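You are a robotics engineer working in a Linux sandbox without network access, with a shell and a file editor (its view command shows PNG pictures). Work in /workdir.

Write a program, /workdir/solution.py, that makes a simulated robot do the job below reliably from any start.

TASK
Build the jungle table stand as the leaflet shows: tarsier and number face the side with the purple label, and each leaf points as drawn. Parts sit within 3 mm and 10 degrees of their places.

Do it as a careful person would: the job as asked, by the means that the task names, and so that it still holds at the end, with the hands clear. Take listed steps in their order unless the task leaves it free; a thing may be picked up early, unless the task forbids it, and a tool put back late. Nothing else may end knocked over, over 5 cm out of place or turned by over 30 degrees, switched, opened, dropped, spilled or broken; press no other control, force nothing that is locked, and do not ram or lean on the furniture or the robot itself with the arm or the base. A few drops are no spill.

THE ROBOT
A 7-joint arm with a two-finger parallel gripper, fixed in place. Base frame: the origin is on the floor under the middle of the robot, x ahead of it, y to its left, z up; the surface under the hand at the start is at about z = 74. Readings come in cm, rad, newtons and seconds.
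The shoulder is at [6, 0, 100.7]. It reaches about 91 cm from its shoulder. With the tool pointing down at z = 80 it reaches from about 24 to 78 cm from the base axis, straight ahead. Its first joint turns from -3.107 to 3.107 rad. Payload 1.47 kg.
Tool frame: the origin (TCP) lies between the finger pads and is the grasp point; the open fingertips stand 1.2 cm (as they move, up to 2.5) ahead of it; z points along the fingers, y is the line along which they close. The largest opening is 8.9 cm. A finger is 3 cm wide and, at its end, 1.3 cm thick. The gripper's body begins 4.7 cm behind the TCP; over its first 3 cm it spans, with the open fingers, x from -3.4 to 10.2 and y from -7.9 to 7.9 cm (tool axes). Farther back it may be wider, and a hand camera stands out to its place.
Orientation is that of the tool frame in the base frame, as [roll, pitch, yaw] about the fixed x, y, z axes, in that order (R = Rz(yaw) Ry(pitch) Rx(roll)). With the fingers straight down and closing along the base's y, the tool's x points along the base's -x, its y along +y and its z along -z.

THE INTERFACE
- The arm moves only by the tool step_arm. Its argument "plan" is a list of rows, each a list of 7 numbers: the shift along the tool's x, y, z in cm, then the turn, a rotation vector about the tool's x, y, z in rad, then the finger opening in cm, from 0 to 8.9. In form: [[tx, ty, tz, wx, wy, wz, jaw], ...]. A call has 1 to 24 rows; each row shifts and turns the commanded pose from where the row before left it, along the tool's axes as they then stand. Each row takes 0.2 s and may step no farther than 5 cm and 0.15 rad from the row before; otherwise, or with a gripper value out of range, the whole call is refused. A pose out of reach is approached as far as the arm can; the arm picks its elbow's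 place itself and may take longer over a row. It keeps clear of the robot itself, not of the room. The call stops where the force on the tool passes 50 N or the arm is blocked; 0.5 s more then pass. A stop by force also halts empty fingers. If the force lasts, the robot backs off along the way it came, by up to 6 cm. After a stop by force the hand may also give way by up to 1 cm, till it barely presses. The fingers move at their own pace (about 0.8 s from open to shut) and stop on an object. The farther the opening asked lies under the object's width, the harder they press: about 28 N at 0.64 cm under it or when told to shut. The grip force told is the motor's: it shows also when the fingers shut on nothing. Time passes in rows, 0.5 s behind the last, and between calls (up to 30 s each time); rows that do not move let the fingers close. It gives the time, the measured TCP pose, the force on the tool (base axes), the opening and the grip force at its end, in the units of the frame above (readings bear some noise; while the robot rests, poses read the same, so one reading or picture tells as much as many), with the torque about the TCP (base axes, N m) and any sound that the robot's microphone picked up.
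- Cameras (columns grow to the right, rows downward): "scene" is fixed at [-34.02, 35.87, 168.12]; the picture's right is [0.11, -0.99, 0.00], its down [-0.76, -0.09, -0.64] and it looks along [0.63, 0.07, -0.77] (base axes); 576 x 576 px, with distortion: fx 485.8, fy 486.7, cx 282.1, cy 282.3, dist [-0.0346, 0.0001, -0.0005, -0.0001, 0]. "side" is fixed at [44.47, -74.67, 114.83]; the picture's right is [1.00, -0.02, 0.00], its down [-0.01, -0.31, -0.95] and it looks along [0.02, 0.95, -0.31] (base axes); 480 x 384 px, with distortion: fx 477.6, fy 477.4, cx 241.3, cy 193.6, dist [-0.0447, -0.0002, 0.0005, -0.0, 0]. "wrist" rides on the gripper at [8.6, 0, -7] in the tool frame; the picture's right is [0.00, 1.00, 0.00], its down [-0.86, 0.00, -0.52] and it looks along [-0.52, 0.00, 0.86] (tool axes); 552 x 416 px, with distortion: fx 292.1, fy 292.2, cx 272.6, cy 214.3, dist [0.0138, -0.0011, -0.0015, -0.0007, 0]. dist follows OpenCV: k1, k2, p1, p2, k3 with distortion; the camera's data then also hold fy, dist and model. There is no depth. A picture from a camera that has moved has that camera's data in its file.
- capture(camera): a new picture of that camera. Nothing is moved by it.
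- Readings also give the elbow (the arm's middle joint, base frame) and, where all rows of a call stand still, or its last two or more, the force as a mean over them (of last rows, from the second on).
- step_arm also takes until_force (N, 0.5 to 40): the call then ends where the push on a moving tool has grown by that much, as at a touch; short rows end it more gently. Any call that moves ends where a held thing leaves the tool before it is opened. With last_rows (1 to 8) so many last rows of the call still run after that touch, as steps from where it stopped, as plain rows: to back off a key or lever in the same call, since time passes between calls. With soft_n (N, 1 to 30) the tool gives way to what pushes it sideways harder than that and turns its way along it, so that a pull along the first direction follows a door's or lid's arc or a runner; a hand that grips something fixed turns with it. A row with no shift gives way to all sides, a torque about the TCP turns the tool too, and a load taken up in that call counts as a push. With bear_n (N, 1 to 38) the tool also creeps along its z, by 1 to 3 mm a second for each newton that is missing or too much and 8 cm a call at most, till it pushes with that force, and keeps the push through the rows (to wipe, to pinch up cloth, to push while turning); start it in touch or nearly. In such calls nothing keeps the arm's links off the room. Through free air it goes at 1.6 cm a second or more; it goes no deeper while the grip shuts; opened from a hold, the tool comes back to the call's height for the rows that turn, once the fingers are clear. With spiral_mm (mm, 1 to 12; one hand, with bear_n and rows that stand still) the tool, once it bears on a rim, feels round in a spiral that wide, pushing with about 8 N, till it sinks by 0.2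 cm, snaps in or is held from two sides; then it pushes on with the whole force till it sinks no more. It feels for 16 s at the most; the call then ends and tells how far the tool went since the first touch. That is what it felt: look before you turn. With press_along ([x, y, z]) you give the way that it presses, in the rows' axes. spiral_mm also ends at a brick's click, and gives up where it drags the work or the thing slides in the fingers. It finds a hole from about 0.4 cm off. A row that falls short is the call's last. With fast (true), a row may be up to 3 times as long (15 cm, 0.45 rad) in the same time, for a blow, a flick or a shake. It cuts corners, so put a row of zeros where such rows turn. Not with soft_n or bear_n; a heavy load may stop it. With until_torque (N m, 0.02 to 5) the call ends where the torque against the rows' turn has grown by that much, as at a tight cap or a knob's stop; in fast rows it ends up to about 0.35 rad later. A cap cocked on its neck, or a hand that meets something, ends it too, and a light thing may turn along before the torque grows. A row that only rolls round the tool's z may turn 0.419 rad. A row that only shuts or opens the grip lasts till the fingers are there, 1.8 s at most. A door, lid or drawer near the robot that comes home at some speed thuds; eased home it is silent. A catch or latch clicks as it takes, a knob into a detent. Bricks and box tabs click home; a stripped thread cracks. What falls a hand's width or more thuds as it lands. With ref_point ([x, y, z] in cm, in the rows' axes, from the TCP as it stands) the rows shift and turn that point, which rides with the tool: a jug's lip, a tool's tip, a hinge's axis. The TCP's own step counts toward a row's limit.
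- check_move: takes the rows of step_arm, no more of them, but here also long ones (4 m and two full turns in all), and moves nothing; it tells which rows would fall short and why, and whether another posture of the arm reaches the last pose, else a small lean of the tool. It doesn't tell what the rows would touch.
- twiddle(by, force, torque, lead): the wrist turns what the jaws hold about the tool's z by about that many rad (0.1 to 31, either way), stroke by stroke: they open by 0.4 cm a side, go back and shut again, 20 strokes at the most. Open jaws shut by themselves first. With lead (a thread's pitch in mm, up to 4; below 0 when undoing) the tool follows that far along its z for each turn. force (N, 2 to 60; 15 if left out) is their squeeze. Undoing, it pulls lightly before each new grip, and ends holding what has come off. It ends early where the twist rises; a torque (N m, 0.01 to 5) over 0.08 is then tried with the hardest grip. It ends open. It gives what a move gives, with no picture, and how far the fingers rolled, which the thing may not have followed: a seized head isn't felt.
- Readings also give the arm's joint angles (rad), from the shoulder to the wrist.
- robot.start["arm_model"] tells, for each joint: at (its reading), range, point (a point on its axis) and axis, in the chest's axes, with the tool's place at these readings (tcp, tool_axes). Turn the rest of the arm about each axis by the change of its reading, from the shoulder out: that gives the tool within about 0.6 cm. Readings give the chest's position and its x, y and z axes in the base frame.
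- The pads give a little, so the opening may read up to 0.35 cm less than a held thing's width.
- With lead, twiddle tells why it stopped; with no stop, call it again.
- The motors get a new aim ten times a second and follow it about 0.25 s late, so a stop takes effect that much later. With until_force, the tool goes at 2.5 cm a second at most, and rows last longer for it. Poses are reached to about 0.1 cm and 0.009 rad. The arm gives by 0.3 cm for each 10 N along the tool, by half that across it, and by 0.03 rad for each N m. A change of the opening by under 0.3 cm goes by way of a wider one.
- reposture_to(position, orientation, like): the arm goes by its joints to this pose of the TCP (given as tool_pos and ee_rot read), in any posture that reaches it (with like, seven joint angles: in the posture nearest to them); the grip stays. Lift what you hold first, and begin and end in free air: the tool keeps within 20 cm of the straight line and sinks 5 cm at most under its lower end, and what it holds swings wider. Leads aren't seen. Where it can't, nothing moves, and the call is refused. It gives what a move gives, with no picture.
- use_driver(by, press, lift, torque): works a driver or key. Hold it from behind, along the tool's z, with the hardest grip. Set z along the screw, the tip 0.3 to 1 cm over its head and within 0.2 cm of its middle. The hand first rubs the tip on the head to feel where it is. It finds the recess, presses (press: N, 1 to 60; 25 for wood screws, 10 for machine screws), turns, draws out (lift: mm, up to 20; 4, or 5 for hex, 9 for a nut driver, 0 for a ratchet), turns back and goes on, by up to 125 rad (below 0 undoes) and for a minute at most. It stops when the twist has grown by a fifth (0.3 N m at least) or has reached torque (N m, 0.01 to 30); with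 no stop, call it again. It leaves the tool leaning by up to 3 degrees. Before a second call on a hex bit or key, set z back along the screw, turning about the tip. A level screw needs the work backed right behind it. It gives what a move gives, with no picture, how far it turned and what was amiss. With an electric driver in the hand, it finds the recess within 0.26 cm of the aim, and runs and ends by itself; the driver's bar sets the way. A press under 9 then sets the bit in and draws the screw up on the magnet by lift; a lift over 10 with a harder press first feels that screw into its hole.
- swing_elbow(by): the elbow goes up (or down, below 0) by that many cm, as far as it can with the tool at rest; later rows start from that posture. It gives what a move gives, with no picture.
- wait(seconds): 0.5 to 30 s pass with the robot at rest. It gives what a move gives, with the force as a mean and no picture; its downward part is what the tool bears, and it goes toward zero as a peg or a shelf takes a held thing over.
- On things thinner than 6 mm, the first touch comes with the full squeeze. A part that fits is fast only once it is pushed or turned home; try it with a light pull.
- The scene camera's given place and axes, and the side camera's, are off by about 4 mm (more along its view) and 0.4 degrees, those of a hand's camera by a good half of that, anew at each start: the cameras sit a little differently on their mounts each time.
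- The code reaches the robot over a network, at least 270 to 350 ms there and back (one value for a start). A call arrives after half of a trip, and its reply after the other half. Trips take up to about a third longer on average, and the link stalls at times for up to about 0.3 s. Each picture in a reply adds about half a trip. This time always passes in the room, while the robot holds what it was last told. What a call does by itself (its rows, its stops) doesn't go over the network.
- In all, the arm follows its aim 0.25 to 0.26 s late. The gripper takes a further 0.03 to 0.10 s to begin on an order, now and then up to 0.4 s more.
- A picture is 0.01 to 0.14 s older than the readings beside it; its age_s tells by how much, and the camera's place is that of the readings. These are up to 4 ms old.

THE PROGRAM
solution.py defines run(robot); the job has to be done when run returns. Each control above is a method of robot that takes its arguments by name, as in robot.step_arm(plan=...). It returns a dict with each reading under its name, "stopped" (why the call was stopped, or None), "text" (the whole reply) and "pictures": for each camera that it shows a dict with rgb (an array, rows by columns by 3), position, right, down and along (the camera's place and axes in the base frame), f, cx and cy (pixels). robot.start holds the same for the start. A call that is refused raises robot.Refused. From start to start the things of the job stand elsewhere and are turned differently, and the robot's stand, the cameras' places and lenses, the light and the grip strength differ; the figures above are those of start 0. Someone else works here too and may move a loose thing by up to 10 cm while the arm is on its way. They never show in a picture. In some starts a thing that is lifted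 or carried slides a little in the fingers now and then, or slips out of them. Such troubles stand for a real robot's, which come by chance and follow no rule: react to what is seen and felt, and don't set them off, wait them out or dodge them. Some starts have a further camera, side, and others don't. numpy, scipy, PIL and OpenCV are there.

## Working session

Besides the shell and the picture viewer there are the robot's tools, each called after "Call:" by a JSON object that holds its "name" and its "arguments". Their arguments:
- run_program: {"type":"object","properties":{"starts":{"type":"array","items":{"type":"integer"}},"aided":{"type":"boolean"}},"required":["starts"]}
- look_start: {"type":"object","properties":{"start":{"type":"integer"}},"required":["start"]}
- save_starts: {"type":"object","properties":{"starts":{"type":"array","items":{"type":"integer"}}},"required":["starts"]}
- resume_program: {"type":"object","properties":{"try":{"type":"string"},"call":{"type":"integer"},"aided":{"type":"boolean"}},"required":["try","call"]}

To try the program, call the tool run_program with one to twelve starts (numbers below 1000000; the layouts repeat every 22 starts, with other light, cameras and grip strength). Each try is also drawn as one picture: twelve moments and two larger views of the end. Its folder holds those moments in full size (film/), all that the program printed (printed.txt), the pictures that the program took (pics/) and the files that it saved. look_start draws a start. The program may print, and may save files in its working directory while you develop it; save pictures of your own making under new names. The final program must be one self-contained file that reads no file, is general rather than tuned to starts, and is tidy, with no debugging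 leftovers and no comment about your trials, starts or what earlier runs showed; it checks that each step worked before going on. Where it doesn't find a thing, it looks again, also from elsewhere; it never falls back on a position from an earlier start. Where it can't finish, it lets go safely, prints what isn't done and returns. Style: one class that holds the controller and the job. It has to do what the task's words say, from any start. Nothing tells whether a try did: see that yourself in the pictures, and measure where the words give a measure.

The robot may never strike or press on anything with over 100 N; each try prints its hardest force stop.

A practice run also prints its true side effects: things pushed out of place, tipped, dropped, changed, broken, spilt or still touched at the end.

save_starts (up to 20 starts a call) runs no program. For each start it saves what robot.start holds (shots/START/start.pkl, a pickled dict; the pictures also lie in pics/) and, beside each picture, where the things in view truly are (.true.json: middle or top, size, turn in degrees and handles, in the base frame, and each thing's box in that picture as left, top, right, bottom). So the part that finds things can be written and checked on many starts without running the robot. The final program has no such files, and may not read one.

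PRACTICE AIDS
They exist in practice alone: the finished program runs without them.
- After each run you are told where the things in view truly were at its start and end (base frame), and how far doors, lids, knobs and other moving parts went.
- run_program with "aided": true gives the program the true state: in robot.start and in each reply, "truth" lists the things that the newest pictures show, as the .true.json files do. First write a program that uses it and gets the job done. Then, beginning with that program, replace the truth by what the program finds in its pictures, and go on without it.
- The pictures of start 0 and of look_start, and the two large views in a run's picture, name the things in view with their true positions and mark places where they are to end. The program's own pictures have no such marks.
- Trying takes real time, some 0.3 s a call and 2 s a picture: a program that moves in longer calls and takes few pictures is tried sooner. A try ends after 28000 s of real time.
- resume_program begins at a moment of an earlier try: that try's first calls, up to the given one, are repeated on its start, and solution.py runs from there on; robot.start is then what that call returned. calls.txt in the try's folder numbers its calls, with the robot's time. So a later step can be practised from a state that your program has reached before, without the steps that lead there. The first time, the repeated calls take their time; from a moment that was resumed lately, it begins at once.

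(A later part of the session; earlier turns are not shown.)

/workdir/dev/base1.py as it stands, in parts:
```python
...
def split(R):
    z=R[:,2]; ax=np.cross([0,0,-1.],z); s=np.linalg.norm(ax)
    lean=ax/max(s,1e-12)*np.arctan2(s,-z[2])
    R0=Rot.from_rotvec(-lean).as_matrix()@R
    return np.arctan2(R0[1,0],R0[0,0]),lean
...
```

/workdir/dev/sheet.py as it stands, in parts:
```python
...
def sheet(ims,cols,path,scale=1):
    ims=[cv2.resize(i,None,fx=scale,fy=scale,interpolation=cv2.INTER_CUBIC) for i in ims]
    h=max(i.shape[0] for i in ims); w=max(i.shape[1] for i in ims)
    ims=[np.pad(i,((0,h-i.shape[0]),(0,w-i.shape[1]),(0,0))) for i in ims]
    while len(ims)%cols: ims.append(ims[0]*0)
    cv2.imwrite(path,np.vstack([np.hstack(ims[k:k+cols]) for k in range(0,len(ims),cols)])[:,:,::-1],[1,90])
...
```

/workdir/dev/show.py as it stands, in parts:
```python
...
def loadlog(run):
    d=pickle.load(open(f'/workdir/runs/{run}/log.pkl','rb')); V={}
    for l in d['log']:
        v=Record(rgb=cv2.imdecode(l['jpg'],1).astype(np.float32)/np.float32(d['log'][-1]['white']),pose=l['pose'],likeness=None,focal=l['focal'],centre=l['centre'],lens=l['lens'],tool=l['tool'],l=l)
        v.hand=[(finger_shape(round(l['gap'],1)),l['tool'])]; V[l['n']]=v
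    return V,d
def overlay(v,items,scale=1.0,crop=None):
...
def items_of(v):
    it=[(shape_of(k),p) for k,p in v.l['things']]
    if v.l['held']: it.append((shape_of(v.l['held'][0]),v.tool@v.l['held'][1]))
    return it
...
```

Call:
{"name": "run_program", "arguments": {"starts": [110,111,113,114,116,117,118,119,120,121,122,123]}}

```text
start 110: the program ran to its end; ended at 958 s after 437 calls; force stops 0; side effects: none; picture: runs/026_start110/film.png
truly, at the start (base frame, cm): marble plinth middle [43.5, 24.2, 75.8], turned -152.0 degrees; bamboo cane middle [39.6, 39.2, 77.9], turned 154.0 degrees; bamboo cane middle [31.8, 63.6, 78.4], turned -45.0 degrees; bamboo cane middle [61.1, 54.6, 77.9], turned 102.0 degrees; bamboo cane middle [26.7, 28.3, 77.9], turned 130.0 degrees; bamboo cane middle [43.2, 46.8, 77.9], turned 39.0 degrees; bamboo leaf middle [11.4, 45.6, 75.3], turned 84.0 degrees; bamboo leaf middle [19.3, 54.2, 75.9], turned -45.0 degrees; bamboo leaf middle [17.3, 72.9, 74.6], turned 123.0 degrees; leaf crown middle [20.4, 41.3, 77.6], turned 20.0 degrees; number sign middle [53.7, 47.0, 77.8], turned -1.0 degrees; tree stump middle [66.4, 6.6, 76.4], turned 41.0 degrees; tarsier body middle [59.1, 16.3, 77.3], turned 56.0 degrees; tarsier head middle [74.8, 12.0, 76.9], turned -139.0 degrees; tarsier ear middle [65.4, 45.4, 75.5], turned 101.0 degrees; tarsier ear middle [72.8, 6.3, 76.0], turned -159.0 degrees
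truly, at the end (base frame, cm): marble plinth middle [43.5, 24.2, 75.8], turned -152.0 degrees; bamboo cane middle [51.5, 26.3, 80.1], turned 118.0 degrees; bamboo cane middle [51.6, 26.3, 92.9], turned -62.0 degrees; bamboo cane middle [37.4, 18.7, 86.5], turned -62.0 degrees; bamboo cane middle [37.4, 18.7, 80.1], turned -152.0 degrees; bamboo cane middle [51.6, 26.3, 86.5], turned 28.0 degrees; bamboo leaf middle [54.4, 27.8, 82.8], turned 28.0 degrees; bamboo leaf middle [34.5, 17.2, 82.8], turned -152.0 degrees; bamboo leaf middle [53.1, 23.4, 89.2], turned -62.0 degrees; leaf crown middle [51.6, 26.3, 97.3], turned 29.0 degrees; number sign middle [37.4, 18.7, 91.6], turned 28.0 degrees; tree stump middle [44.0, 23.2, 78.1], turned 28.0 degrees; tarsier body middle [44.2, 22.7, 81.4], turned -152.0 degrees; tarsier head middle [44.0, 23.2, 85.2], turned -152.0 degrees; tarsier ear middle [45.3, 23.8, 88.3], turned -152.0 degrees; tarsier ear middle [42.7, 22.4, 88.3], turned -152.0 degrees
The stand is built.
END 17 958.0 116 cpu 97 wall 1245

start 111: the program ran to its end; ended at 1114 s after 509 calls; force stops 0; side effects: none; picture: runs/026_start111/film.png
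truly, at the start (base frame, cm): marble plinth middle [40.6, -4.5, 75.8], turned -3.0 degrees; bamboo cane middle [60.5, 37.4, 77.9], turned -93.0 degrees; bamboo cane middle [65.1, -5.9, 77.9], turned 87.0 degrees; bamboo cane middle [54.8, 39.5, 77.9], turned 5.0 degrees; bamboo cane middle [52.2, -20.0, 77.9], turned 137.0 degrees; bamboo cane middle [49.8, -15.0, 77.9], turned -68.0 degrees; bamboo leaf middle [51.2, 24.2, 76.0], turned -117.0 degrees; bamboo leaf middle [42.0, 24.7, 75.9], turned -90.0 degrees; bamboo leaf middle [34.0, 24.7, 75.9], turned -90.0 degrees; leaf crown middle [48.5, 9.0, 77.6], turned -154.0 degrees; number sign middle [69.4, -24.9, 77.8], turned -32.0 degrees; tree stump middle [51.1, -35.0, 76.4], turned 159.0 degrees; tarsier body middle [69.5, -48.0, 76.8], turned -87.0 degrees; tarsier head middle [59.4, -18.6, 76.4], turned -14.0 degrees; tarsier ear middle [71.2, -13.8, 75.5], turned -116.0 degrees; tarsier ear middle [45.6, -19.5, 75.5], turned -5.0 degrees
truly, at the end (base frame, cm): marble plinth middle [40.6, -4.5, 75.8], turned -3.0 degrees; bamboo cane middle [32.7, -2.2, 92.9], turned -93.0 degrees; bamboo cane middle [32.7, -2.2, 86.5], turned 87.0 degrees; bamboo cane middle [48.6, -2.9, 86.5], turned -3.0 degrees; bamboo cane middle [48.6, -2.9, 80.1], turned 177.0 degrees; bamboo cane middle [32.7, -2.2, 80.1], turned 177.0 degrees; bamboo leaf middle [32.9, 1.0, 89.2], turned 87.0 degrees; bamboo leaf middle [29.4, -2.0, 82.8], turned 177.0 degrees; bamboo leaf middle [51.9, -3.1, 82.8], turned -3.0 degrees; leaf crown middle [32.7, -2.2, 97.3], turned 178.0 degrees; number sign middle [48.6, -2.9, 91.6], turned -3.0 degrees; tree stump middle [40.6, -3.3, 78.1], turned 178.0 degrees; tarsier body middle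 [40.6, -2.8, 81.4], turned -2.0 degrees; tarsier head middle [40.5, -3.3, 85.2], turned -3.0 degrees; tarsier ear middle [42.0, -3.4, 88.3], turned -3.0 degrees; tarsier ear middle [39.1, -3.2, 88.3], turned -3.0 degrees
right flower: the fingers did not close on the flower as they should
back leaf: the fingers met something beside the leaf
The stand is built.
END 17 1113.5 133 cpu 137 wall 1448

start 113: the program ran to its end; ended at 1145 s after 512 calls; force stops 0; side effects: none; picture: runs/026_start113/film.png
truly, at the start (base frame, cm): marble plinth middle [42.0, -3.1, 75.8], turned -11.0 degrees; bamboo cane middle [63.2, 46.0, 77.9], turned -171.0 degrees; bamboo cane middle [52.9, 25.2, 78.4], turned -167.0 degrees; bamboo cane middle [60.8, -0.7, 77.9], turned 59.0 degrees; bamboo cane middle [75.6, 0.5, 77.9], turned 127.0 degrees; bamboo cane middle [41.8, 20.5, 78.4], turned -7.0 degrees; bamboo leaf middle [52.3, 38.2, 75.5], turned 156.0 degrees; bamboo leaf middle [50.2, 19.4, 75.9], turned -177.0 degrees; bamboo leaf middle [32.3, 26.5, 75.3], turned -118.0 degrees; leaf crown middle [34.6, 15.0, 77.1], turned -43.0 degrees; number sign middle [64.7, -27.4, 77.8], turned 115.0 degrees; tree stump middle [50.1, -15.7, 76.4], turned -8.0 degrees; tarsier body middle [66.6, -9.0, 76.8], turned 38.0 degrees; tarsier head middle [45.7, -33.5, 76.9], turned 82.0 degrees; tarsier ear middle [28.2, -43.8, 74.9], turned -94.0 degrees; tarsier ear middle [27.5, -35.6, 75.5], turned -178.0 degrees
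truly, at the end (base frame, cm): marble plinth middle [42.0, -3.1, 75.8], turned -11.0 degrees; bamboo cane middle [34.6, 0.5, 92.9], turned 168.0 degrees; bamboo cane middle [34.5, 0.5, 86.5], turned 168.0 degrees; bamboo cane middle [34.5, 0.5, 80.1], turned 169.0 degrees; bamboo cane middle [50.2, -2.7, 86.5], turned 168.0 degrees; bamboo cane middle [50.2, -2.7, 80.1], turned -11.0 degrees; bamboo leaf middle [35.2, 3.7, 89.2], turned 78.0 degrees; bamboo leaf middle [31.4, 1.1, 82.8], turned 168.0 degrees; bamboo leaf middle [53.4, -3.3, 82.8], turned -12.0 degrees; leaf crown middle [34.6, 0.5, 97.3], turned -101.0 degrees; number sign middle [50.3, -2.7, 91.6], turned 168.0 degrees; tree stump middle [42.2, -1.9, 78.1], turned -11.0 degrees; tarsier body middle [42.3, -1.4, 81.4], turned -11.0 degrees; tarsier head middle [42.2, -2.0, 85.2], turned -12.0 degrees; tarsier ear middle [43.6, -2.2, 88.3], turned -12.0 degrees; tarsier ear middle [40.8, -1.6, 88.3], turned -12.0 degrees
back leaf: the fingers did not close on the leaf as they should
The stand is built.
END 17 1144.5 134 cpu 175 wall 1463

start 114: the program ran to its end; ended at 1249 s after 553 calls; force stops 0; side effects: none; picture: runs/026_start114/film.png
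truly, at the start (base frame, cm): marble plinth middle [46.4, -2.1, 75.8], turned -88.0 degrees; bamboo cane middle [42.8, 35.0, 78.4], turned -8.0 degrees; bamboo cane middle [62.7, 48.3, 77.9], turned -49.0 degrees; bamboo cane middle [39.2, 22.7, 78.4], turned -135.0 degrees; bamboo cane middle [48.8, 35.3, 78.4], turned -96.0 degrees; bamboo cane middle [26.6, 14.3, 77.9], turned -25.0 degrees; bamboo leaf middle [47.2, 22.9, 75.1], turned -144.0 degrees; bamboo leaf middle [59.0, 3.8, 74.6], turned -84.0 degrees; bamboo leaf middle [34.0, 29.7, 75.9], turned -90.0 degrees; leaf crown middle [32.7, 5.9, 77.1], turned 84.0 degrees; number sign middle [42.2, -35.1, 78.3], turned -91.0 degrees; tree stump middle [70.7, -21.2, 75.9], turned 80.0 degrees; tarsier body middle [34.0, -8.6, 76.8], turned 19.0 degrees; tarsier head middle [58.8, -7.0, 76.4], turned 141.0 degrees; tarsier ear middle [36.8, -14.9, 75.5], turned 154.0 degrees; tarsier ear middle [50.0, -25.6, 76.0], turned -30.0 degrees
truly, at the end (base frame, cm): marble plinth middle [46.4, -2.1, 75.8], turned -88.0 degrees; bamboo cane middle [48.2, 5.9, 86.5], turned -88.0 degrees; bamboo cane middle [48.2, 5.8, 92.9], turned -88.0 degrees; bamboo cane middle [48.7, -10.1, 80.1], turned 92.0 degrees; bamboo cane middle [48.7, -10.1, 86.5], turned -178.0 degrees; bamboo cane middle [48.2, 5.9, 80.1], turned 2.0 degrees; bamboo leaf middle [51.4, 6.0, 89.2], turned 2.0 degrees; bamboo leaf middle [48.1, 9.1, 82.8], turned 92.0 degrees; bamboo leaf middle [48.8, -13.3, 82.8], turned -88.0 degrees; leaf crown middle [48.2, 5.8, 97.3], turned 92.0 degrees; number sign middle [48.6, -10.0, 91.6], turned -87.0 degrees; tree stump middle [47.6, -2.1, 78.1], turned 92.0 degrees; tarsier body middle [48.2,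 -2.1, 81.4], turned -88.0 degrees; tarsier head middle [47.6, -2.1, 85.2], turned -88.0 degrees; tarsier ear middle [47.6, -0.6, 88.3], turned -88.0 degrees; tarsier ear middle [47.7, -3.5, 88.3], turned -88.0 degrees
right leaf: the fingers met something beside the leaf
right leaf: the fingers met something beside the leaf
right leaf: the fingers did not close on the leaf as they should
top right cane: the cane has left the fingers
The stand is built.
END 17 1248.9 144 cpu 170 wall 1601

start 116: the program ran to its end; ended at 479 s after 205 calls; force stops 0; side effects: none; picture: runs/026_start116/film.png
truly, at the start (base frame, cm): marble plinth middle [38.9, 36.3, 75.8], turned -55.0 degrees; bamboo cane middle [12.2, 61.9, 78.4], turned 97.0 degrees; bamboo cane middle [40.5, 53.6, 77.9], turned -152.0 degrees; bamboo cane middle [24.4, 26.7, 77.9], turned -33.0 degrees; bamboo cane middle [51.3, 39.7, 77.9], turned -159.0 degrees; bamboo cane middle [19.4, 60.0, 78.4], turned -87.0 degrees; bamboo leaf middle [13.1, 71.2, 75.0], turned -60.0 degrees; bamboo leaf middle [12.2, 54.2, 75.9], turned -45.0 degrees; bamboo leaf middle [6.6, 48.6, 75.9], turned -45.0 degrees; leaf crown middle [22.5, 45.3, 77.6], turned -131.0 degrees; number sign middle [77.8, 26.3, 77.8], turned 78.0 degrees; tree stump middle [78.1, -2.8, 75.9], turned 154.0 degrees; tarsier body middle [61.6, 7.5, 77.3], turned -36.0 degrees; tarsier head middle [69.7, 45.2, 76.4], turned 32.0 degrees; tarsier ear middle [58.4, 54.6, 75.5], turned -167.0 degrees; tarsier ear middle [60.5, 22.1, 76.0], turned 176.0 degrees
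truly, at the end (base frame, cm): marble plinth middle [38.9, 36.3, 75.8], turned -55.0 degrees; bamboo cane middle [12.2, 61.9, 78.4], turned 97.0 degrees; bamboo cane middle [40.5, 53.6, 77.9], turned -152.0 degrees; bamboo cane middle [24.4, 26.7, 77.9], turned -33.0 degrees; bamboo cane middle [51.3, 39.7, 77.9], turned -159.0 degrees; bamboo cane middle [19.4, 60.0, 78.4], turned -87.0 degrees; bamboo leaf middle [13.1, 71.2, 75.0], turned -60.0 degrees; bamboo leaf middle [12.2, 54.2, 75.9], turned -45.0 degrees; bamboo leaf middle [6.6, 48.6, 75.9], turned -45.0 degrees; leaf crown middle [22.5, 45.3, 77.6], turned -131.0 degrees; number sign middle [77.8, 26.3, 77.8], turned 78.0 degrees; tree stump middle [78.1, -2.8, 75.9], turned 154.0 degrees; tarsier body middle [61.6, 7.5, 77.3], turned -36.0 degrees; tarsier head middle [69.7, 45.2, 76.4], turned 32.0 degrees; tarsier ear middle [58.4, 54.6, 75.5], turned -167.0 degrees; tarsier ear middle [60.5, 22.1, 76.0], turned 176.0 degrees
stump: the fingers met something beside the stump
stump: the fingers met something beside the stump
stump: the fingers met something beside the stump
stump: the fingers met something beside the stump
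stump: the fingers met something beside the stump
stump: the fingers met something beside the stump
stump: the fingers met something beside the stump
stump: the fingers met something beside the stump
stump: the fingers met something beside the stump
stump: the fingers met something beside the stump
stump: the fingers met something beside the stump
stump: the fingers met something beside the stump
Not done: stump, left flower, right flower, body, head, left ear, right ear, low left cane, low right cane, left leaf, right leaf, middle left cane, top right cane, back leaf, top left cane, sign, crown
END 0 478.8 60 cpu 48 wall 551

start 117: the program ran to its end; ended at 1055 s after 498 calls; force stops 0; side effects: none; picture: runs/026_start117/film.png
truly, at the start (base frame, cm): marble plinth middle [45.8, -9.3, 75.8], turned -90.0 degrees; bamboo cane middle [31.3, 16.5, 78.4], turned -76.0 degrees; bamboo cane middle [56.7, -10.9, 77.9], turned 132.0 degrees; bamboo cane middle [53.2, 15.0, 78.4], turned -144.0 degrees; bamboo cane middle [62.1, 0.3, 77.9], turned 11.0 degrees; bamboo cane middle [33.5, 25.8, 78.4], turned 77.0 degrees; bamboo leaf middle [44.4, 10.3, 75.3], turned -99.0 degrees; bamboo leaf middle [48.2, 27.7, 75.5], turned 84.0 degrees; bamboo leaf middle [60.2, 39.7, 74.6], turned 20.0 degrees; leaf crown middle [32.4, -19.1, 77.1], turned 101.0 degrees; number sign middle [55.4, -41.5, 78.3], turned -164.0 degrees; tree stump middle [56.5, -19.5, 75.9], turned -68.0 degrees; tarsier body middle [47.8, -42.6, 77.3], turned -172.0 degrees; tarsier head middle [71.4, -39.9, 76.4], turned 120.0 degrees; tarsier ear middle [51.5, -29.8, 76.0], turned -11.0 degrees; tarsier ear middle [59.3, -4.1, 75.5], turned -137.0 degrees
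truly, at the end (base frame, cm): marble plinth middle [45.8, -9.3, 75.8], turned -90.0 degrees; bamboo cane middle [47.8, -17.3, 86.5], turned -90.0 degrees; bamboo cane middle [47.9, -1.3, 80.1], turned -90.0 degrees; bamboo cane middle [47.9, -1.4, 86.5], turned 180.0 degrees; bamboo cane middle [47.8, -17.3, 80.1], turned -90.0 degrees; bamboo cane middle [47.9, -1.4, 92.9], turned 0.0 degrees; bamboo leaf middle [47.9, 1.9, 82.8], turned 90.0 degrees; bamboo leaf middle [47.8, -20.6, 82.8], turned -90.0 degrees; bamboo leaf middle [51.2, -1.4, 89.2], turned 0.0 degrees; leaf crown middle [47.9, -1.3, 97.3], turned 90.0 degrees; number sign middle [47.8, -17.4, 91.6], turned 90.0 degrees; tree stump middle [47.0, -9.3, 78.1], turned -90.0 degrees; tarsier body middle [47.6, -9.4, 81.4], turned -90.0 degrees; tarsier head middle [47.0, -9.4, 85.2], turned -90.0 degrees; tarsier ear middle [47.1, -10.8, 88.3], turned -89.0 degrees; tarsier ear middle [47.1, -7.9, 88.3], turned -90.0 degrees
right leaf: the fingers did not close on the leaf as they should
top left cane: the cane has left the fingers
The stand is built.
END 17 1054.8 131 cpu 126 wall 1358

start 118: the program ran to its end; ended at 1034 s after 450 calls; force stops 0; side effects: none; picture: runs/026_start118/film.png
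truly, at the start (base frame, cm): marble plinth middle [45.8, 38.6, 75.8], turned -143.0 degrees; bamboo cane middle [13.3, 80.2, 77.9], turned 148.0 degrees; bamboo cane middle [24.5, 46.0, 78.4], turned 178.0 degrees; bamboo cane middle [38.6, 48.2, 77.9], turned -105.0 degrees; bamboo cane middle [23.8, 54.4, 78.4], turned -45.0 degrees; bamboo cane middle [27.3, 18.8, 77.9], turned -69.0 degrees; bamboo leaf middle [17.9, 59.9, 75.9], turned -45.0 degrees; bamboo leaf middle [12.2, 54.2, 75.9], turned -45.0 degrees; bamboo leaf middle [6.6, 48.6, 75.9], turned -45.0 degrees; leaf crown middle [12.0, 38.7, 77.6], turned 96.0 degrees; number sign middle [64.1, 50.2, 77.8], turned -162.0 degrees; tree stump middle [29.8, 28.8, 75.9], turned -96.0 degrees; tarsier body middle [69.3, 29.6, 76.8], turned 78.0 degrees; tarsier head middle [54.0, 12.8, 76.9], turned 60.0 degrees; tarsier ear middle [47.5, 3.6, 76.0], turned -173.0 degrees; tarsier ear middle [46.3, 24.8, 75.5], turned -35.0 degrees
truly, at the end (base frame, cm): marble plinth middle [45.8, 38.6, 75.8], turned -143.0 degrees; bamboo cane middle [53.4, 41.7, 92.9], turned 127.0 degrees; bamboo cane middle [40.5, 32.2, 80.1], turned -143.0 degrees; bamboo cane middle [53.4, 41.7, 80.1], turned -143.0 degrees; bamboo cane middle [40.5, 32.1, 86.5], turned -54.0 degrees; bamboo cane middle [53.4, 41.7, 86.5], turned -53.0 degrees; bamboo leaf middle [56.0, 43.7, 82.8], turned 37.0 degrees; bamboo leaf middle [37.9, 30.2, 82.8], turned -143.0 degrees; bamboo leaf middle [55.3, 39.1, 89.2], turned -53.0 degrees; leaf crown middle [53.3, 41.7, 97.3], turned 127.0 degrees; number sign middle [40.5, 32.1, 91.6], turned -144.0 degrees; tree stump middle [46.5, 37.6, 78.1], turned -143.0 degrees; tarsier body middle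 [46.8, 37.1, 81.4], turned -143.0 degrees; tarsier head middle [46.4, 37.5, 85.2], turned -143.0 degrees; tarsier ear middle [45.3, 36.6, 88.3], turned -143.0 degrees; tarsier ear middle [47.6, 38.4, 88.3], turned -142.0 degrees
The stand is built.
END 17 1034.0 121 cpu 116 wall 1302

start 119: the program ran to its end; ended at 1227 s after 533 calls; force stops 0; side effects: none; picture: runs/026_start119/film.png
truly, at the start (base frame, cm): marble plinth middle [44.3, 32.2, 75.8], turned -45.0 degrees; bamboo cane middle [33.1, 44.6, 78.4], turned 122.0 degrees; bamboo cane middle [24.2, 80.1, 77.9], turned -9.0 degrees; bamboo cane middle [44.7, 46.2, 77.9], turned 114.0 degrees; bamboo cane middle [32.3, 30.7, 77.9], turned 119.0 degrees; bamboo cane middle [60.1, 45.6, 77.9], turned 93.0 degrees; bamboo leaf middle [39.9, 55.4, 75.7], turned -16.0 degrees; bamboo leaf middle [24.8, 60.3, 75.9], turned -83.0 degrees; bamboo leaf middle [16.0, 70.3, 74.6], turned 147.0 degrees; leaf crown middle [17.5, 43.7, 77.6], turned -51.0 degrees; number sign middle [72.3, 10.5, 78.3], turned 32.0 degrees; tree stump middle [38.7, 21.1, 75.9], turned 179.0 degrees; tarsier body middle [68.9, 50.2, 76.8], turned -32.0 degrees; tarsier head middle [82.1, 35.3, 76.4], turned 101.0 degrees; tarsier ear middle [64.2, 41.9, 75.5], turned 92.0 degrees; tarsier ear middle [56.0, 10.2, 76.0], turned 125.0 degrees
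truly, at the end (base frame, cm): marble plinth middle [44.3, 32.2, 75.8], turned -45.0 degrees; bamboo cane middle [51.4, 27.9, 80.1], turned 45.0 degrees; bamboo cane middle [40.1, 39.3, 92.9], turned -46.0 degrees; bamboo cane middle [40.1, 39.3, 86.5], turned 134.0 degrees; bamboo cane middle [40.1, 39.4, 80.1], turned 135.0 degrees; bamboo cane middle [51.4, 27.9, 86.5], turned 135.0 degrees; bamboo leaf middle [37.8, 41.7, 82.8], turned 135.0 degrees; bamboo leaf middle [42.5, 41.6, 89.2], turned 45.0 degrees; bamboo leaf middle [53.7, 25.7, 82.8], turned -45.0 degrees; leaf crown middle [40.1, 39.3, 97.3], turned -46.0 degrees; number sign middle [51.4, 27.9, 91.6], turned -44.0 degrees; tree stump middle [45.2, 33.1, 78.1], turned -135.0 degrees; tarsier body middle [45.5, 33.4, 81.4], turned -45.0 degrees; tarsier head middle [45.1, 33.0, 85.2], turned -45.0 degrees; tarsier ear middle [44.1, 34.1, 88.3], turned -41.0 degrees; tarsier ear middle [46.1, 32.0, 88.3], turned -45.0 degrees
right leaf: the fingers met something beside the leaf
right leaf: the fingers met something beside the leaf
The stand is built.
END 17 1226.9 138 cpu 183 wall 1522

start 120: the program ran to its end; ended at 988 s after 471 calls; force stops 0; side effects: none; picture: runs/026_start120/film.png
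truly, at the start (base frame, cm): marble plinth middle [40.7, 1.8, 75.8], turned -117.0 degrees; bamboo cane middle [55.2, 34.7, 78.4], turned -177.0 degrees; bamboo cane middle [46.6, 26.4, 78.4], turned 34.0 degrees; bamboo cane middle [55.5, 11.5, 77.9], turned -40.0 degrees; bamboo cane middle [65.4, 10.1, 77.9], turned -173.0 degrees; bamboo cane middle [36.6, 30.2, 78.4], turned -20.0 degrees; bamboo leaf middle [50.0, 34.7, 75.9], turned -90.0 degrees; bamboo leaf middle [41.5, 35.3, 75.1], turned 178.0 degrees; bamboo leaf middle [54.1, 49.3, 74.6], turned 26.0 degrees; leaf crown middle [27.6, 25.1, 77.1], turned 38.0 degrees; number sign middle [52.6, -34.4, 78.3], turned 56.0 degrees; tree stump middle [56.3, -7.1, 75.9], turned 161.0 degrees; tarsier body middle [33.5, -32.6, 77.3], turned 58.0 degrees; tarsier head middle [43.5, -42.0, 76.4], turned 55.0 degrees; tarsier ear middle [65.8, -5.5, 75.5], turned -51.0 degrees; tarsier ear middle [35.9, -15.7, 76.0], turned -5.0 degrees
truly, at the end (base frame, cm): marble plinth middle [40.7, 1.8, 75.8], turned -117.0 degrees; bamboo cane middle [46.1, 8.0, 92.9], turned 153.0 degrees; bamboo cane middle [38.8, -6.2, 80.1], turned -117.0 degrees; bamboo cane middle [46.1, 8.0, 80.1], turned -27.0 degrees; bamboo cane middle [46.1, 8.0, 86.5], turned 153.0 degrees; bamboo cane middle [38.9, -6.3, 86.5], turned -117.0 degrees; bamboo leaf middle [37.4, -9.1, 82.8], turned -117.0 degrees; bamboo leaf middle [47.6, 10.9, 82.8], turned 63.0 degrees; bamboo leaf middle [49.1, 6.5, 89.2], turned -27.0 degrees; leaf crown middle [46.1, 8.0, 97.3], turned -27.0 degrees; number sign middle [38.9, -6.3, 91.6], turned -117.0 degrees; tree stump middle [41.7, 1.3, 78.1], turned 152.0 degrees; tarsier body middle [42.2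, 1.0, 81.4], turned -118.0 degrees; tarsier head middle [41.7, 1.3, 85.2], turned -117.0 degrees; tarsier ear middle [41.2, 0.0, 88.3], turned -117.0 degrees; tarsier ear middle [42.4, 2.5, 88.3], turned -117.0 degrees
The stand is built.
END 17 987.6 122 cpu 109 wall 1294

start 121: the program ran to its end; ended at 980 s after 443 calls; force stops 0; side effects: none; picture: runs/026_start121/film.png
truly, at the start (base frame, cm): marble plinth middle [63.8, 9.5, 75.8], turned 2.0 degrees; bamboo cane middle [39.5, 49.9, 78.4], turned -110.0 degrees; bamboo cane middle [56.8, 61.9, 77.9], turned -142.0 degrees; bamboo cane middle [48.3, 23.9, 77.9], turned 35.0 degrees; bamboo cane middle [62.5, 30.5, 78.4], turned -90.0 degrees; bamboo cane middle [60.1, 21.8, 77.9], turned 17.0 degrees; bamboo leaf middle [55.0, 44.7, 75.9], turned -90.0 degrees; bamboo leaf middle [40.1, 39.6, 75.1], turned -19.0 degrees; bamboo leaf middle [39.6, 17.5, 74.6], turned -135.0 degrees; leaf crown middle [49.5, 30.7, 77.6], turned 92.0 degrees; number sign middle [46.6, -22.0, 78.3], turned 123.0 degrees; tree stump middle [61.0, -41.8, 75.9], turned 136.0 degrees; tarsier body middle [59.9, -27.8, 77.3], turned -158.0 degrees; tarsier head middle [76.6, -6.6, 76.4], turned -146.0 degrees; tarsier ear middle [54.6, -1.6, 75.5], turned -105.0 degrees; tarsier ear middle [44.8, -5.2, 76.0], turned -33.0 degrees
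truly, at the end (base frame, cm): marble plinth middle [63.8, 9.5, 75.8], turned 2.0 degrees; bamboo cane middle [71.8, 11.9, 86.5], turned -177.0 degrees; bamboo cane middle [55.8, 11.2, 92.9], turned -178.0 degrees; bamboo cane middle [55.8, 11.2, 86.5], turned 2.0 degrees; bamboo cane middle [71.8, 11.9, 80.1], turned -88.0 degrees; bamboo cane middle [55.8, 11.2, 80.1], turned 92.0 degrees; bamboo leaf middle [75.0, 12.0, 82.8], turned 3.0 degrees; bamboo leaf middle [55.7, 14.5, 89.2], turned 92.0 degrees; bamboo leaf middle [52.5, 11.0, 82.8], turned -178.0 degrees; leaf crown middle [55.8, 11.2, 97.3], turned 92.0 degrees; number sign middle [71.8, 11.9, 91.6], turned -177.0 degrees; tree stump middle [63.8, 10.7, 78.1], turned -177.0 degrees; tarsier body middle [63.7, 11.2, 81.4], turned 3.0 degrees; tarsier head middle [63.7, 10.6, 85.2], turned 4.0 degrees; tarsier ear middle [62.3, 10.6, 88.3], turned 3.0 degrees; tarsier ear middle [65.2, 10.8, 88.3], turned 9.0 degrees
back leaf: the fingers met something beside the leaf
The stand is built.
END 17 980.3 120 cpu 121 wall 1274

start 122: the program ran to its end; ended at 961 s after 444 calls; force stops 0; side effects: none; picture: runs/026_start122/film.png
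truly, at the start (base frame, cm): marble plinth middle [43.8, 30.4, 75.8], turned -57.0 degrees; bamboo cane middle [19.4, 70.8, 77.9], turned -58.0 degrees; bamboo cane middle [15.5, 53.8, 78.4], turned 38.0 degrees; bamboo cane middle [36.7, 58.7, 77.9], turned -61.0 degrees; bamboo cane middle [61.8, 40.6, 77.9], turned -121.0 degrees; bamboo cane middle [21.4, 49.0, 78.4], turned 31.0 degrees; bamboo leaf middle [21.4, 56.4, 75.9], turned -45.0 degrees; bamboo leaf middle [25.6, 25.0, 74.6], turned 158.0 degrees; bamboo leaf middle [14.2, 36.8, 75.2], turned 52.0 degrees; leaf crown middle [25.5, 41.1, 77.6], turned 53.0 degrees; number sign middle [89.6, 6.4, 77.8], turned 25.0 degrees; tree stump middle [76.1, 25.7, 75.9], turned 128.0 degrees; tarsier body middle [53.8, 5.2, 77.3], turned -85.0 degrees; tarsier head middle [62.0, -0.5, 76.9], turned 150.0 degrees; tarsier ear middle [50.1, 46.1, 75.5], turned 65.0 degrees; tarsier ear middle [61.5, -16.1, 75.5], turned -92.0 degrees
truly, at the end (base frame, cm): marble plinth middle [43.8, 30.4, 75.8], turned -57.0 degrees; bamboo cane middle [41.2, 38.1, 92.9], turned -147.0 degrees; bamboo cane middle [49.9, 24.8, 86.5], turned 33.0 degrees; bamboo cane middle [41.1, 38.1, 86.5], turned -147.0 degrees; bamboo cane middle [41.1, 38.1, 80.1], turned -57.0 degrees; bamboo cane middle [49.9, 24.7, 80.1], turned -57.0 degrees; bamboo leaf middle [43.9, 39.9, 89.2], turned 33.0 degrees; bamboo leaf middle [39.4, 40.9, 82.8], turned 123.0 degrees; bamboo leaf middle [51.7, 22.0, 82.8], turned -57.0 degrees; leaf crown middle [41.2, 38.1, 97.3], turned 34.0 degrees; number sign middle [49.9, 24.8, 91.6], turned -57.0 degrees; tree stump middle [44.8, 31.0, 78.1], turned 123.0 degrees; tarsier body middle [45.2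, 31.3, 81.4], turned -57.0 degrees; tarsier head middle [44.8, 31.0, 85.2], turned -58.0 degrees; tarsier ear middle [44.1, 32.2, 88.3], turned -56.0 degrees; tarsier ear middle [45.6, 29.8, 88.3], turned -58.0 degrees
The stand is built.
END 17 961.0 118 cpu 96 wall 1219

start 123: the program ran to its end; ended at 1119 s after 490 calls; force stops 0; side effects: none; picture: runs/026_start123/film.png
truly, at the start (base frame, cm): marble plinth middle [44.6, 32.1, 75.8], turned 149.0 degrees; bamboo cane middle [24.8, 57.6, 78.4], turned 108.0 degrees; bamboo cane middle [26.6, 41.4, 78.4], turned -72.0 degrees; bamboo cane middle [28.4, 53.2, 78.4], turned 26.0 degrees; bamboo cane middle [33.6, 20.0, 77.9], turned -163.0 degrees; bamboo cane middle [17.2, 40.7, 78.4], turned -97.0 degrees; bamboo leaf middle [17.7, 51.4, 75.1], turned 177.0 degrees; bamboo leaf middle [16.2, 76.1, 74.6], turned 114.0 degrees; bamboo leaf middle [10.1, 45.1, 75.9], turned -45.0 degrees; leaf crown middle [24.7, 27.3, 77.1], turned -88.0 degrees; number sign middle [67.1, 4.9, 78.3], turned 1.0 degrees; tree stump middle [73.0, -4.3, 75.9], turned 152.0 degrees; tarsier body middle [65.2, 17.8, 77.3], turned 26.0 degrees; tarsier head middle [60.8, 47.9, 76.4], turned -73.0 degrees; tarsier ear middle [61.9, 25.2, 76.0], turned -111.0 degrees; tarsier ear middle [79.6, -1.8, 75.5], turned -174.0 degrees
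truly, at the end (base frame, cm): marble plinth middle [44.6, 32.1, 75.8], turned 149.0 degrees; bamboo cane middle [50.4, 26.4, 92.9], turned 60.0 degrees; bamboo cane middle [36.7, 34.5, 80.1], turned -31.0 degrees; bamboo cane middle [50.4, 26.3, 86.5], turned 60.0 degrees; bamboo cane middle [50.4, 26.3, 80.1], turned 149.0 degrees; bamboo cane middle [36.8, 34.5, 86.5], turned -121.0 degrees; bamboo leaf middle [48.8, 23.5, 89.2], turned -120.0 degrees; bamboo leaf middle [33.9, 36.2, 82.8], turned 149.0 degrees; bamboo leaf middle [53.2, 24.6, 82.8], turned -31.0 degrees; leaf crown middle [50.4, 26.4, 97.3], turned 150.0 degrees; number sign middle [36.7, 34.6, 91.6], turned -31.0 degrees; tree stump middle [44.0, 31.1, 78.1], turned -121.0 degrees; tarsier body middle [43.7, 30.6, 81.4], turned 149.0 degrees; tarsier head middle [44.1, 31.1, 85.2], turned 149.0 degrees; tarsier ear middle [45.3, 30.4, 88.3], turned 148.0 degrees; tarsier ear middle [42.8, 31.8, 88.3], turned 150.0 degrees
left leaf: the fingers met something beside the leaf
The stand is built.
END 17 1118.9 128 cpu 157 wall 1397
```

```bash
cd /workdir; head -24 runs/026_start116/trace.txt | cut -c1-170; for s in 111 113 114 117 119 121 123; do echo "## $s"; grep -B5 '!!' runs/026_start$s/trace.txt | grep -v "=====\|STOP\|^--" | cut -c1-140; done
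```

```text
[122s p24] mount [-0.14  0.28 -0.13] [0.3 0.1 0.1] plinth [38.9  36.39 74.  ] -55.0
[122s p24] parts stump0.94@78,-3 sign0.91@78,26 leaf0.90@10,57 leaf0.89@11,74 body0.89@61,7 head0.88@70,45 ear0.87@58,55 cane0.86@41,54 leaf0.84@4,51 cane0.83@51,40 ear0.
[122s p24] ===== stump call 59
[155s p26] measured stump 0.72 [78.13 -2.75 73.99] yaw 62 tilt 1 loose 17
[155s p26] grip w1.0 cost 1.13 [0.   0.55 4.99] pitch 0 q [ 0.09  0.65 -0.13  1.5   0.12  0.64 -0.58]
[167s p27] STOP stopped in row 10: the force on the tool changed by as much as was ask [-1.2  0.4  1.6] [77.79, -2.6, 80.3]
[170s p27] bump [ 1.2  -1.    5.6  -0.2  -0.31 -0.09] [3.62 0.51 3.12]
[170s p27] !! stump the fingers met something beside the stump
[172s p27] ===== stump call 72
[182s p29] measured stump 0.65 [78.15 -2.75 73.99] yaw 62 tilt 1 loose 17
[182s p29] grip w1.0 cost 1.13 [0.   0.55 4.99] pitch 0 q [ 0.01  0.62 -0.01  1.57 -0.01  0.59 -1.01]
[195s p30] STOP stopped in row 8: the force on the tool changed by as much as was aske [-0.3  1.2 -0.3] [77.69, -2.58, 80.32]
[198s p30] bump [-1.1   0.    3.5  -0.14 -0.35 -0.09] [10.99 -1.66  3.42]
[198s p30] !! stump the fingers met something beside the stump
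[200s p30] ===== stump call 84
[210s p32] measured stump 0.68 [78.12 -2.76 73.97] yaw 63 tilt 0 loose 17
[210s p32] grip w1.0 cost 1.15 [0.   0.55 4.99] pitch 0 q [-0.05  0.63  0.06  1.54 -0.08  0.63 -0.96]
[222s p33] STOP stopped in row 9: the force on the tool changed by as much as was aske [0.2 1.2 1.6] [77.74, -2.52, 80.32]
[226s p33] bump [-1.8  -0.2   3.4  -0.19 -0.39 -0.1 ] [13.29 -1.13  3.41]
[226s p33] !! stump the fingers met something beside the stump
[227s p33] ===== stump call 96
[238s p35] measured stump 0.64 [78.13 -2.74 73.96] yaw 59 tilt 0 loose 17
[238s p35] grip w1.0 cost 1.17 [0.   0.55 4.99] pitch 0 q [-0.1   0.63  0.12  1.56 -0.14  0.61 -0.92]
[250s p36] STOP stopped in row 10: the force on the tool changed by as much as was ask [0.  1.2 0.9] [77.84, -2.56, 80.41]
## 111
[263s p38] measured flower 0.75 [ 62.11 -59.23  73.98] yaw -3 tilt 1 loose 15
[263s p38] aside flower 0
[263s p38] grip w2.8 cost 2.55 [-0.15  0.27  3.74] pitch 30 q [-0.8   0.76 -0.01  1.58  0.08  0.11 -0.07]
[289s p39] gap 0.0 21.2
[290s p39] !! right flower the fingers did not close on the flower as they should
[844s p105] measured leaf 0.69 [52.74 27.1  74.6 ] yaw -117 tilt 2 loose 4
[844s p105] grip w2.7 cost 2.73 [0.   0.   2.63] pitch 0 q [-0.09  0.39  0.63  1.96 -0.3   0.88  0.2 ]
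[863s p106] bump [-2.4  -1.1   7.8   0.06  0.24  0.05] [0.4  2.56 2.94]
[863s p106] !! back leaf the fingers met something beside the leaf
## 113
[929s p110] measured leaf 0.82 [55.38 36.31 75.18] yaw 153 tilt 28 loose 4
[929s p110] aside leaf 0
[929s p110] grip w1.9377222974770731 cost 6.04 [5.05 1.3  4.16] pitch 28 q [ 0.26  0.68  0.56  1.54 -0.4   1.04  0.23]
[949s p111] gap 0.0 23.3
[950s p111] !! back leaf the fingers did not close on the leaf as they should
## 114
[586s p77] measured leaf 0.92 [50.02 25.18 75.02] yaw -143 tilt 21 loose 7
[586s p77] grip w2.7 cost 3.44 [-0.74 -0.    2.79] pitch 10 q [ 0.23  0.15  0.35  2.17 -0.07  0.84 -1.46]
[603s p78] bump [-1.4   0.4   5.9   0.09  0.06  0.01] [-1.75 -0.2   3.13]
[603s p78] !! right leaf the fingers met something beside the leaf
[613s p80] measured leaf 0.92 [50.02 25.17 75.01] yaw -143 tilt 21 loose 7
[613s p80] grip w2.7 cost 4.06 [-0.74 -0.    2.79] pitch 10 q [ 0.24  0.15  0.34  2.17 -0.07  0.83 -1.46]
[630s p81] bump [-0.9   0.7   7.7   0.16  0.07  0.03] [-1.56 -1.17  3.32]
[630s p81] !! right leaf the fingers met something beside the leaf
[644s p83] measured leaf 0.52 [50.09 25.18 75.04] yaw -143 tilt 21 loose 7
[644s p83] aside leaf 0
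[644s p83] grip w3.67599158744287 cost 6.39 [ 3.82 -0.13  3.94] pitch 21 q [ 0.32  0.22  0.2   2.07 -0.06  0.86  0.04]
[673s p84] gap 1.64 20.9
[676s p84] !! right leaf the fingers did not close on the leaf as they should
[818s p100] measured cane 0.90 [48.88 35.37 74.53] yaw -5 tilt 0 loose 5
[818s p100] grip w1.0 cost 0.10 [0.   0.   7.84] pitch 0 q [ 0.11  0.5   0.65  1.83 -0.36  0.94 -1.34]
[832s p101] gap 1.0 20.9
[838s p101] SOUND ['heard: thud']
[838s p101] !! top right cane the cane has left the fingers
## 117
[664s p86] measured leaf 0.92 [48.43 24.17 75.14] yaw 87 tilt 26 loose 7
[664s p86] aside leaf 0
[664s p86] grip w2.1581619823574982 cost 6.02 [ 2.75 -2.07  3.71] pitch 11 q [ 0.24  0.33  0.36  2.01 -0.15  0.83  0.12]
[687s p87] gap 0.0 22.6
[689s p87] !! right leaf the fingers did not close on the leaf as they should
[885s p110] measured cane 0.90 [33.49 25.83 74.55] yaw -13 tilt 0 loose 3
[885s p110] grip w1.0 cost 0.06 [-0.    0.    7.84] pitch 0 q [ 0.34 -0.13  0.41  2.54  0.07  0.72 -1.64]
[896s p111] gap 1.02 27.9
[899s p111] !! top left cane the cane has left the fingers
## 119
[708s p88] measured leaf 0.84 [24.37 63.57 74.6 ] yaw -83 tilt 2 loose 7
[708s p88] grip w2.7 cost 2.92 [0.   0.   2.63] pitch 0 q [ 1.07  0.73  0.29  1.37 -0.22  1.08  0.12]
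[726s p89] bump [-0.5  -1.1   5.8  -0.1   0.13 -0.01] [0.63 1.91 2.93]
[726s p89] !! right leaf the fingers met something beside the leaf
[740s p91] measured leaf 0.85 [24.39 63.56 74.56] yaw -83 tilt 2 loose 7
[740s p91] aside leaf 0
[740s p91] grip w3.752198176644919 cost 4.76 [ 4.71 -0.12  3.37] pitch 2 q [ 0.86  0.75  0.6   1.44 -0.45  1.09 -1.29]
[768s p92] bump [ 0.5  -1.3   5.3  -0.05 -0.16 -0.09] [0.4  3.49 2.79]
[768s p92] !! right leaf the fingers met something beside the leaf
## 121
[708s p92] measured leaf 0.57 [36.66 40.58 75.01] yaw -18 tilt 21 loose 4
[708s p92] grip w2.7 cost 2.67 [-0.34  0.    2.6 ] pitch 10 q [ 0.51  0.39  0.39  1.85 -0.18  0.93  0.12]
[729s p93] bump [-1.4   2.3   5.6   0.13 -0.06  0.05] [ 2.23 -2.77  2.79]
[729s p93] !! back leaf the fingers met something beside the leaf
## 123
[596s p76] measured leaf 0.84 [21.32 51.17 75.04] yaw 177 tilt 22 loose 8
[596s p76] grip w2.7 cost 2.90 [-0.55  0.    2.63] pitch 0 q [ 0.75  0.48  0.69  1.81 -0.36  0.98  0.24]
[616s p77] bump [ 0.4   0.1   5.4   0.13 -0.07  0.  ] [0.22 2.37 3.47]
[616s p77] !! left leaf the fingers met something beside the leaf
```

```bash
cd /workdir/dev; cat > shows.py <<'P'
from show import *
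ims=[]
for spec in sys.argv[2:]:
    run,ns=spec.split(':'); V,d=loadlog(run)
    for n in ns.split(','):
        v=V[int(n)]; m=sys.argv[1]
        ims.append(overlay(v,[] if 'n' in m else items_of(v),**(dict(scale=1.8,crop=(156,80,396,320)) if 'c' in m else {})))
sheet(ims,min(len(ims),3),'/workdir/v/a.jpg')
P
OMP_NUM_THREADS=1 python3 shows.py f 026_start116:25,26,27,28,29,30
```

```text
(no output)
```

View /workdir/v/a.jpg

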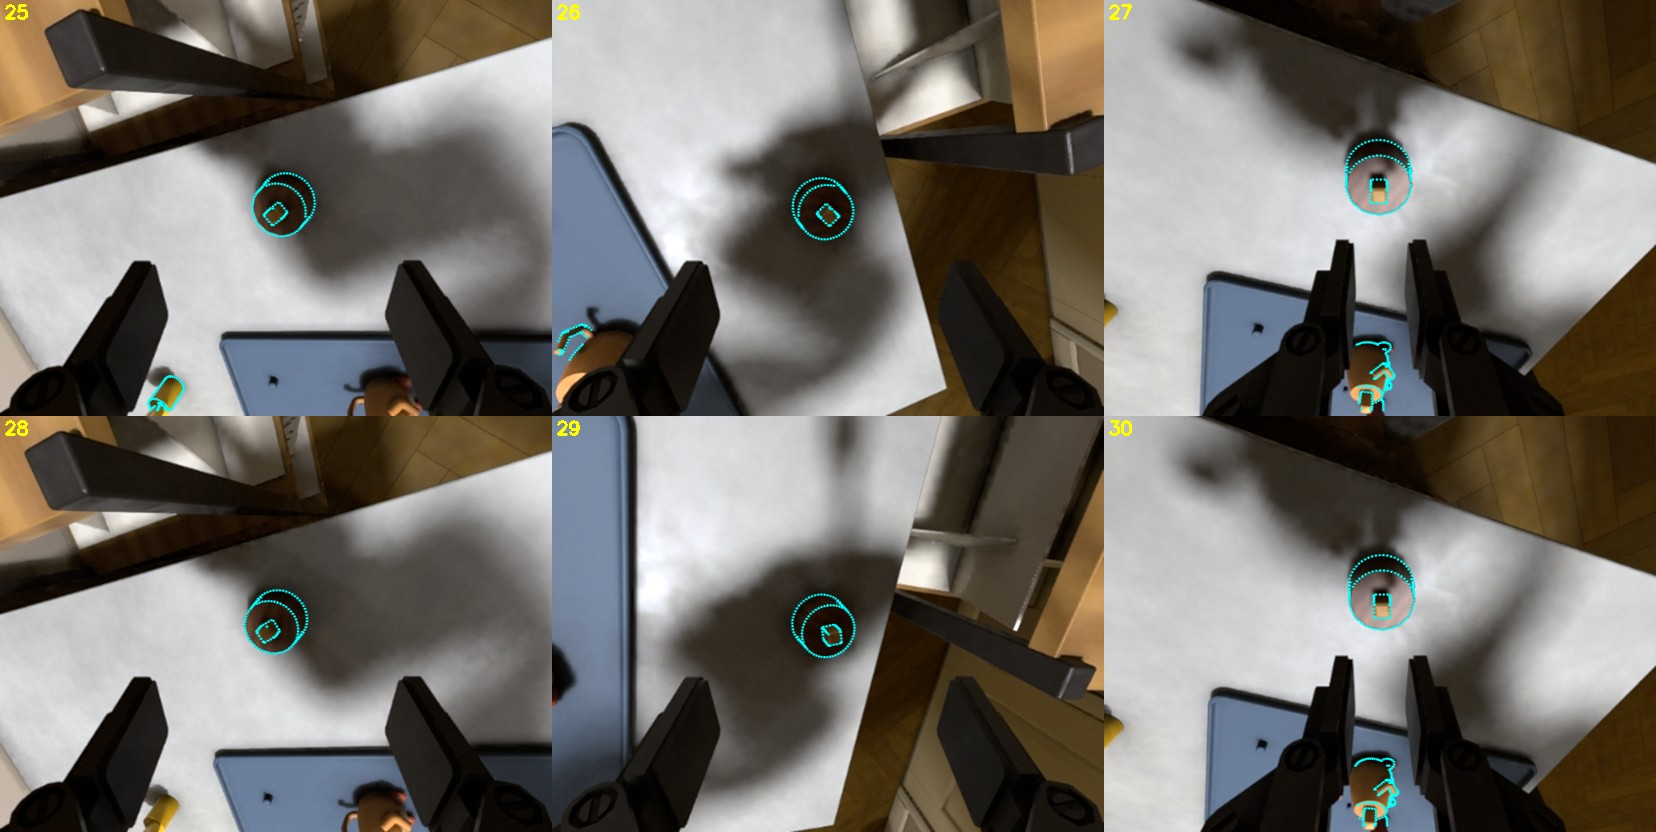

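```bash
cd /workdir/dev; ls ../shots | tr '\n' ' '; python3 - <<'P'
import cv2,numpy as np
ims=[]
for s in range(22):
    im=cv2.imread(f'/workdir/shots/{s}/pics/000_scene.png'); im=cv2.resize(im,(330,330),interpolation=cv2.INTER_AREA)
    im=np.uint8(np.clip(im*(210/np.percentile(im,95)),0,255)); cv2.putText(im,str(s),(5,22),0,.8,(0,255,255),2); ims.append(im)
ims+= [ims[0]*0]*2
cv2.imwrite('/workdir/v/a.jpg',np.vstack([np.hstack(ims[i:i+6]) for i in range(0,24,6)]))
P
```

```text
0 1 10 11 12 13 14 15 16 17 18 19 2 20 21 22 23 24 25 26 27 28 29 3 30 31 32 33 34 35 36 37 38 39 4 5 6 7 8 9 
```

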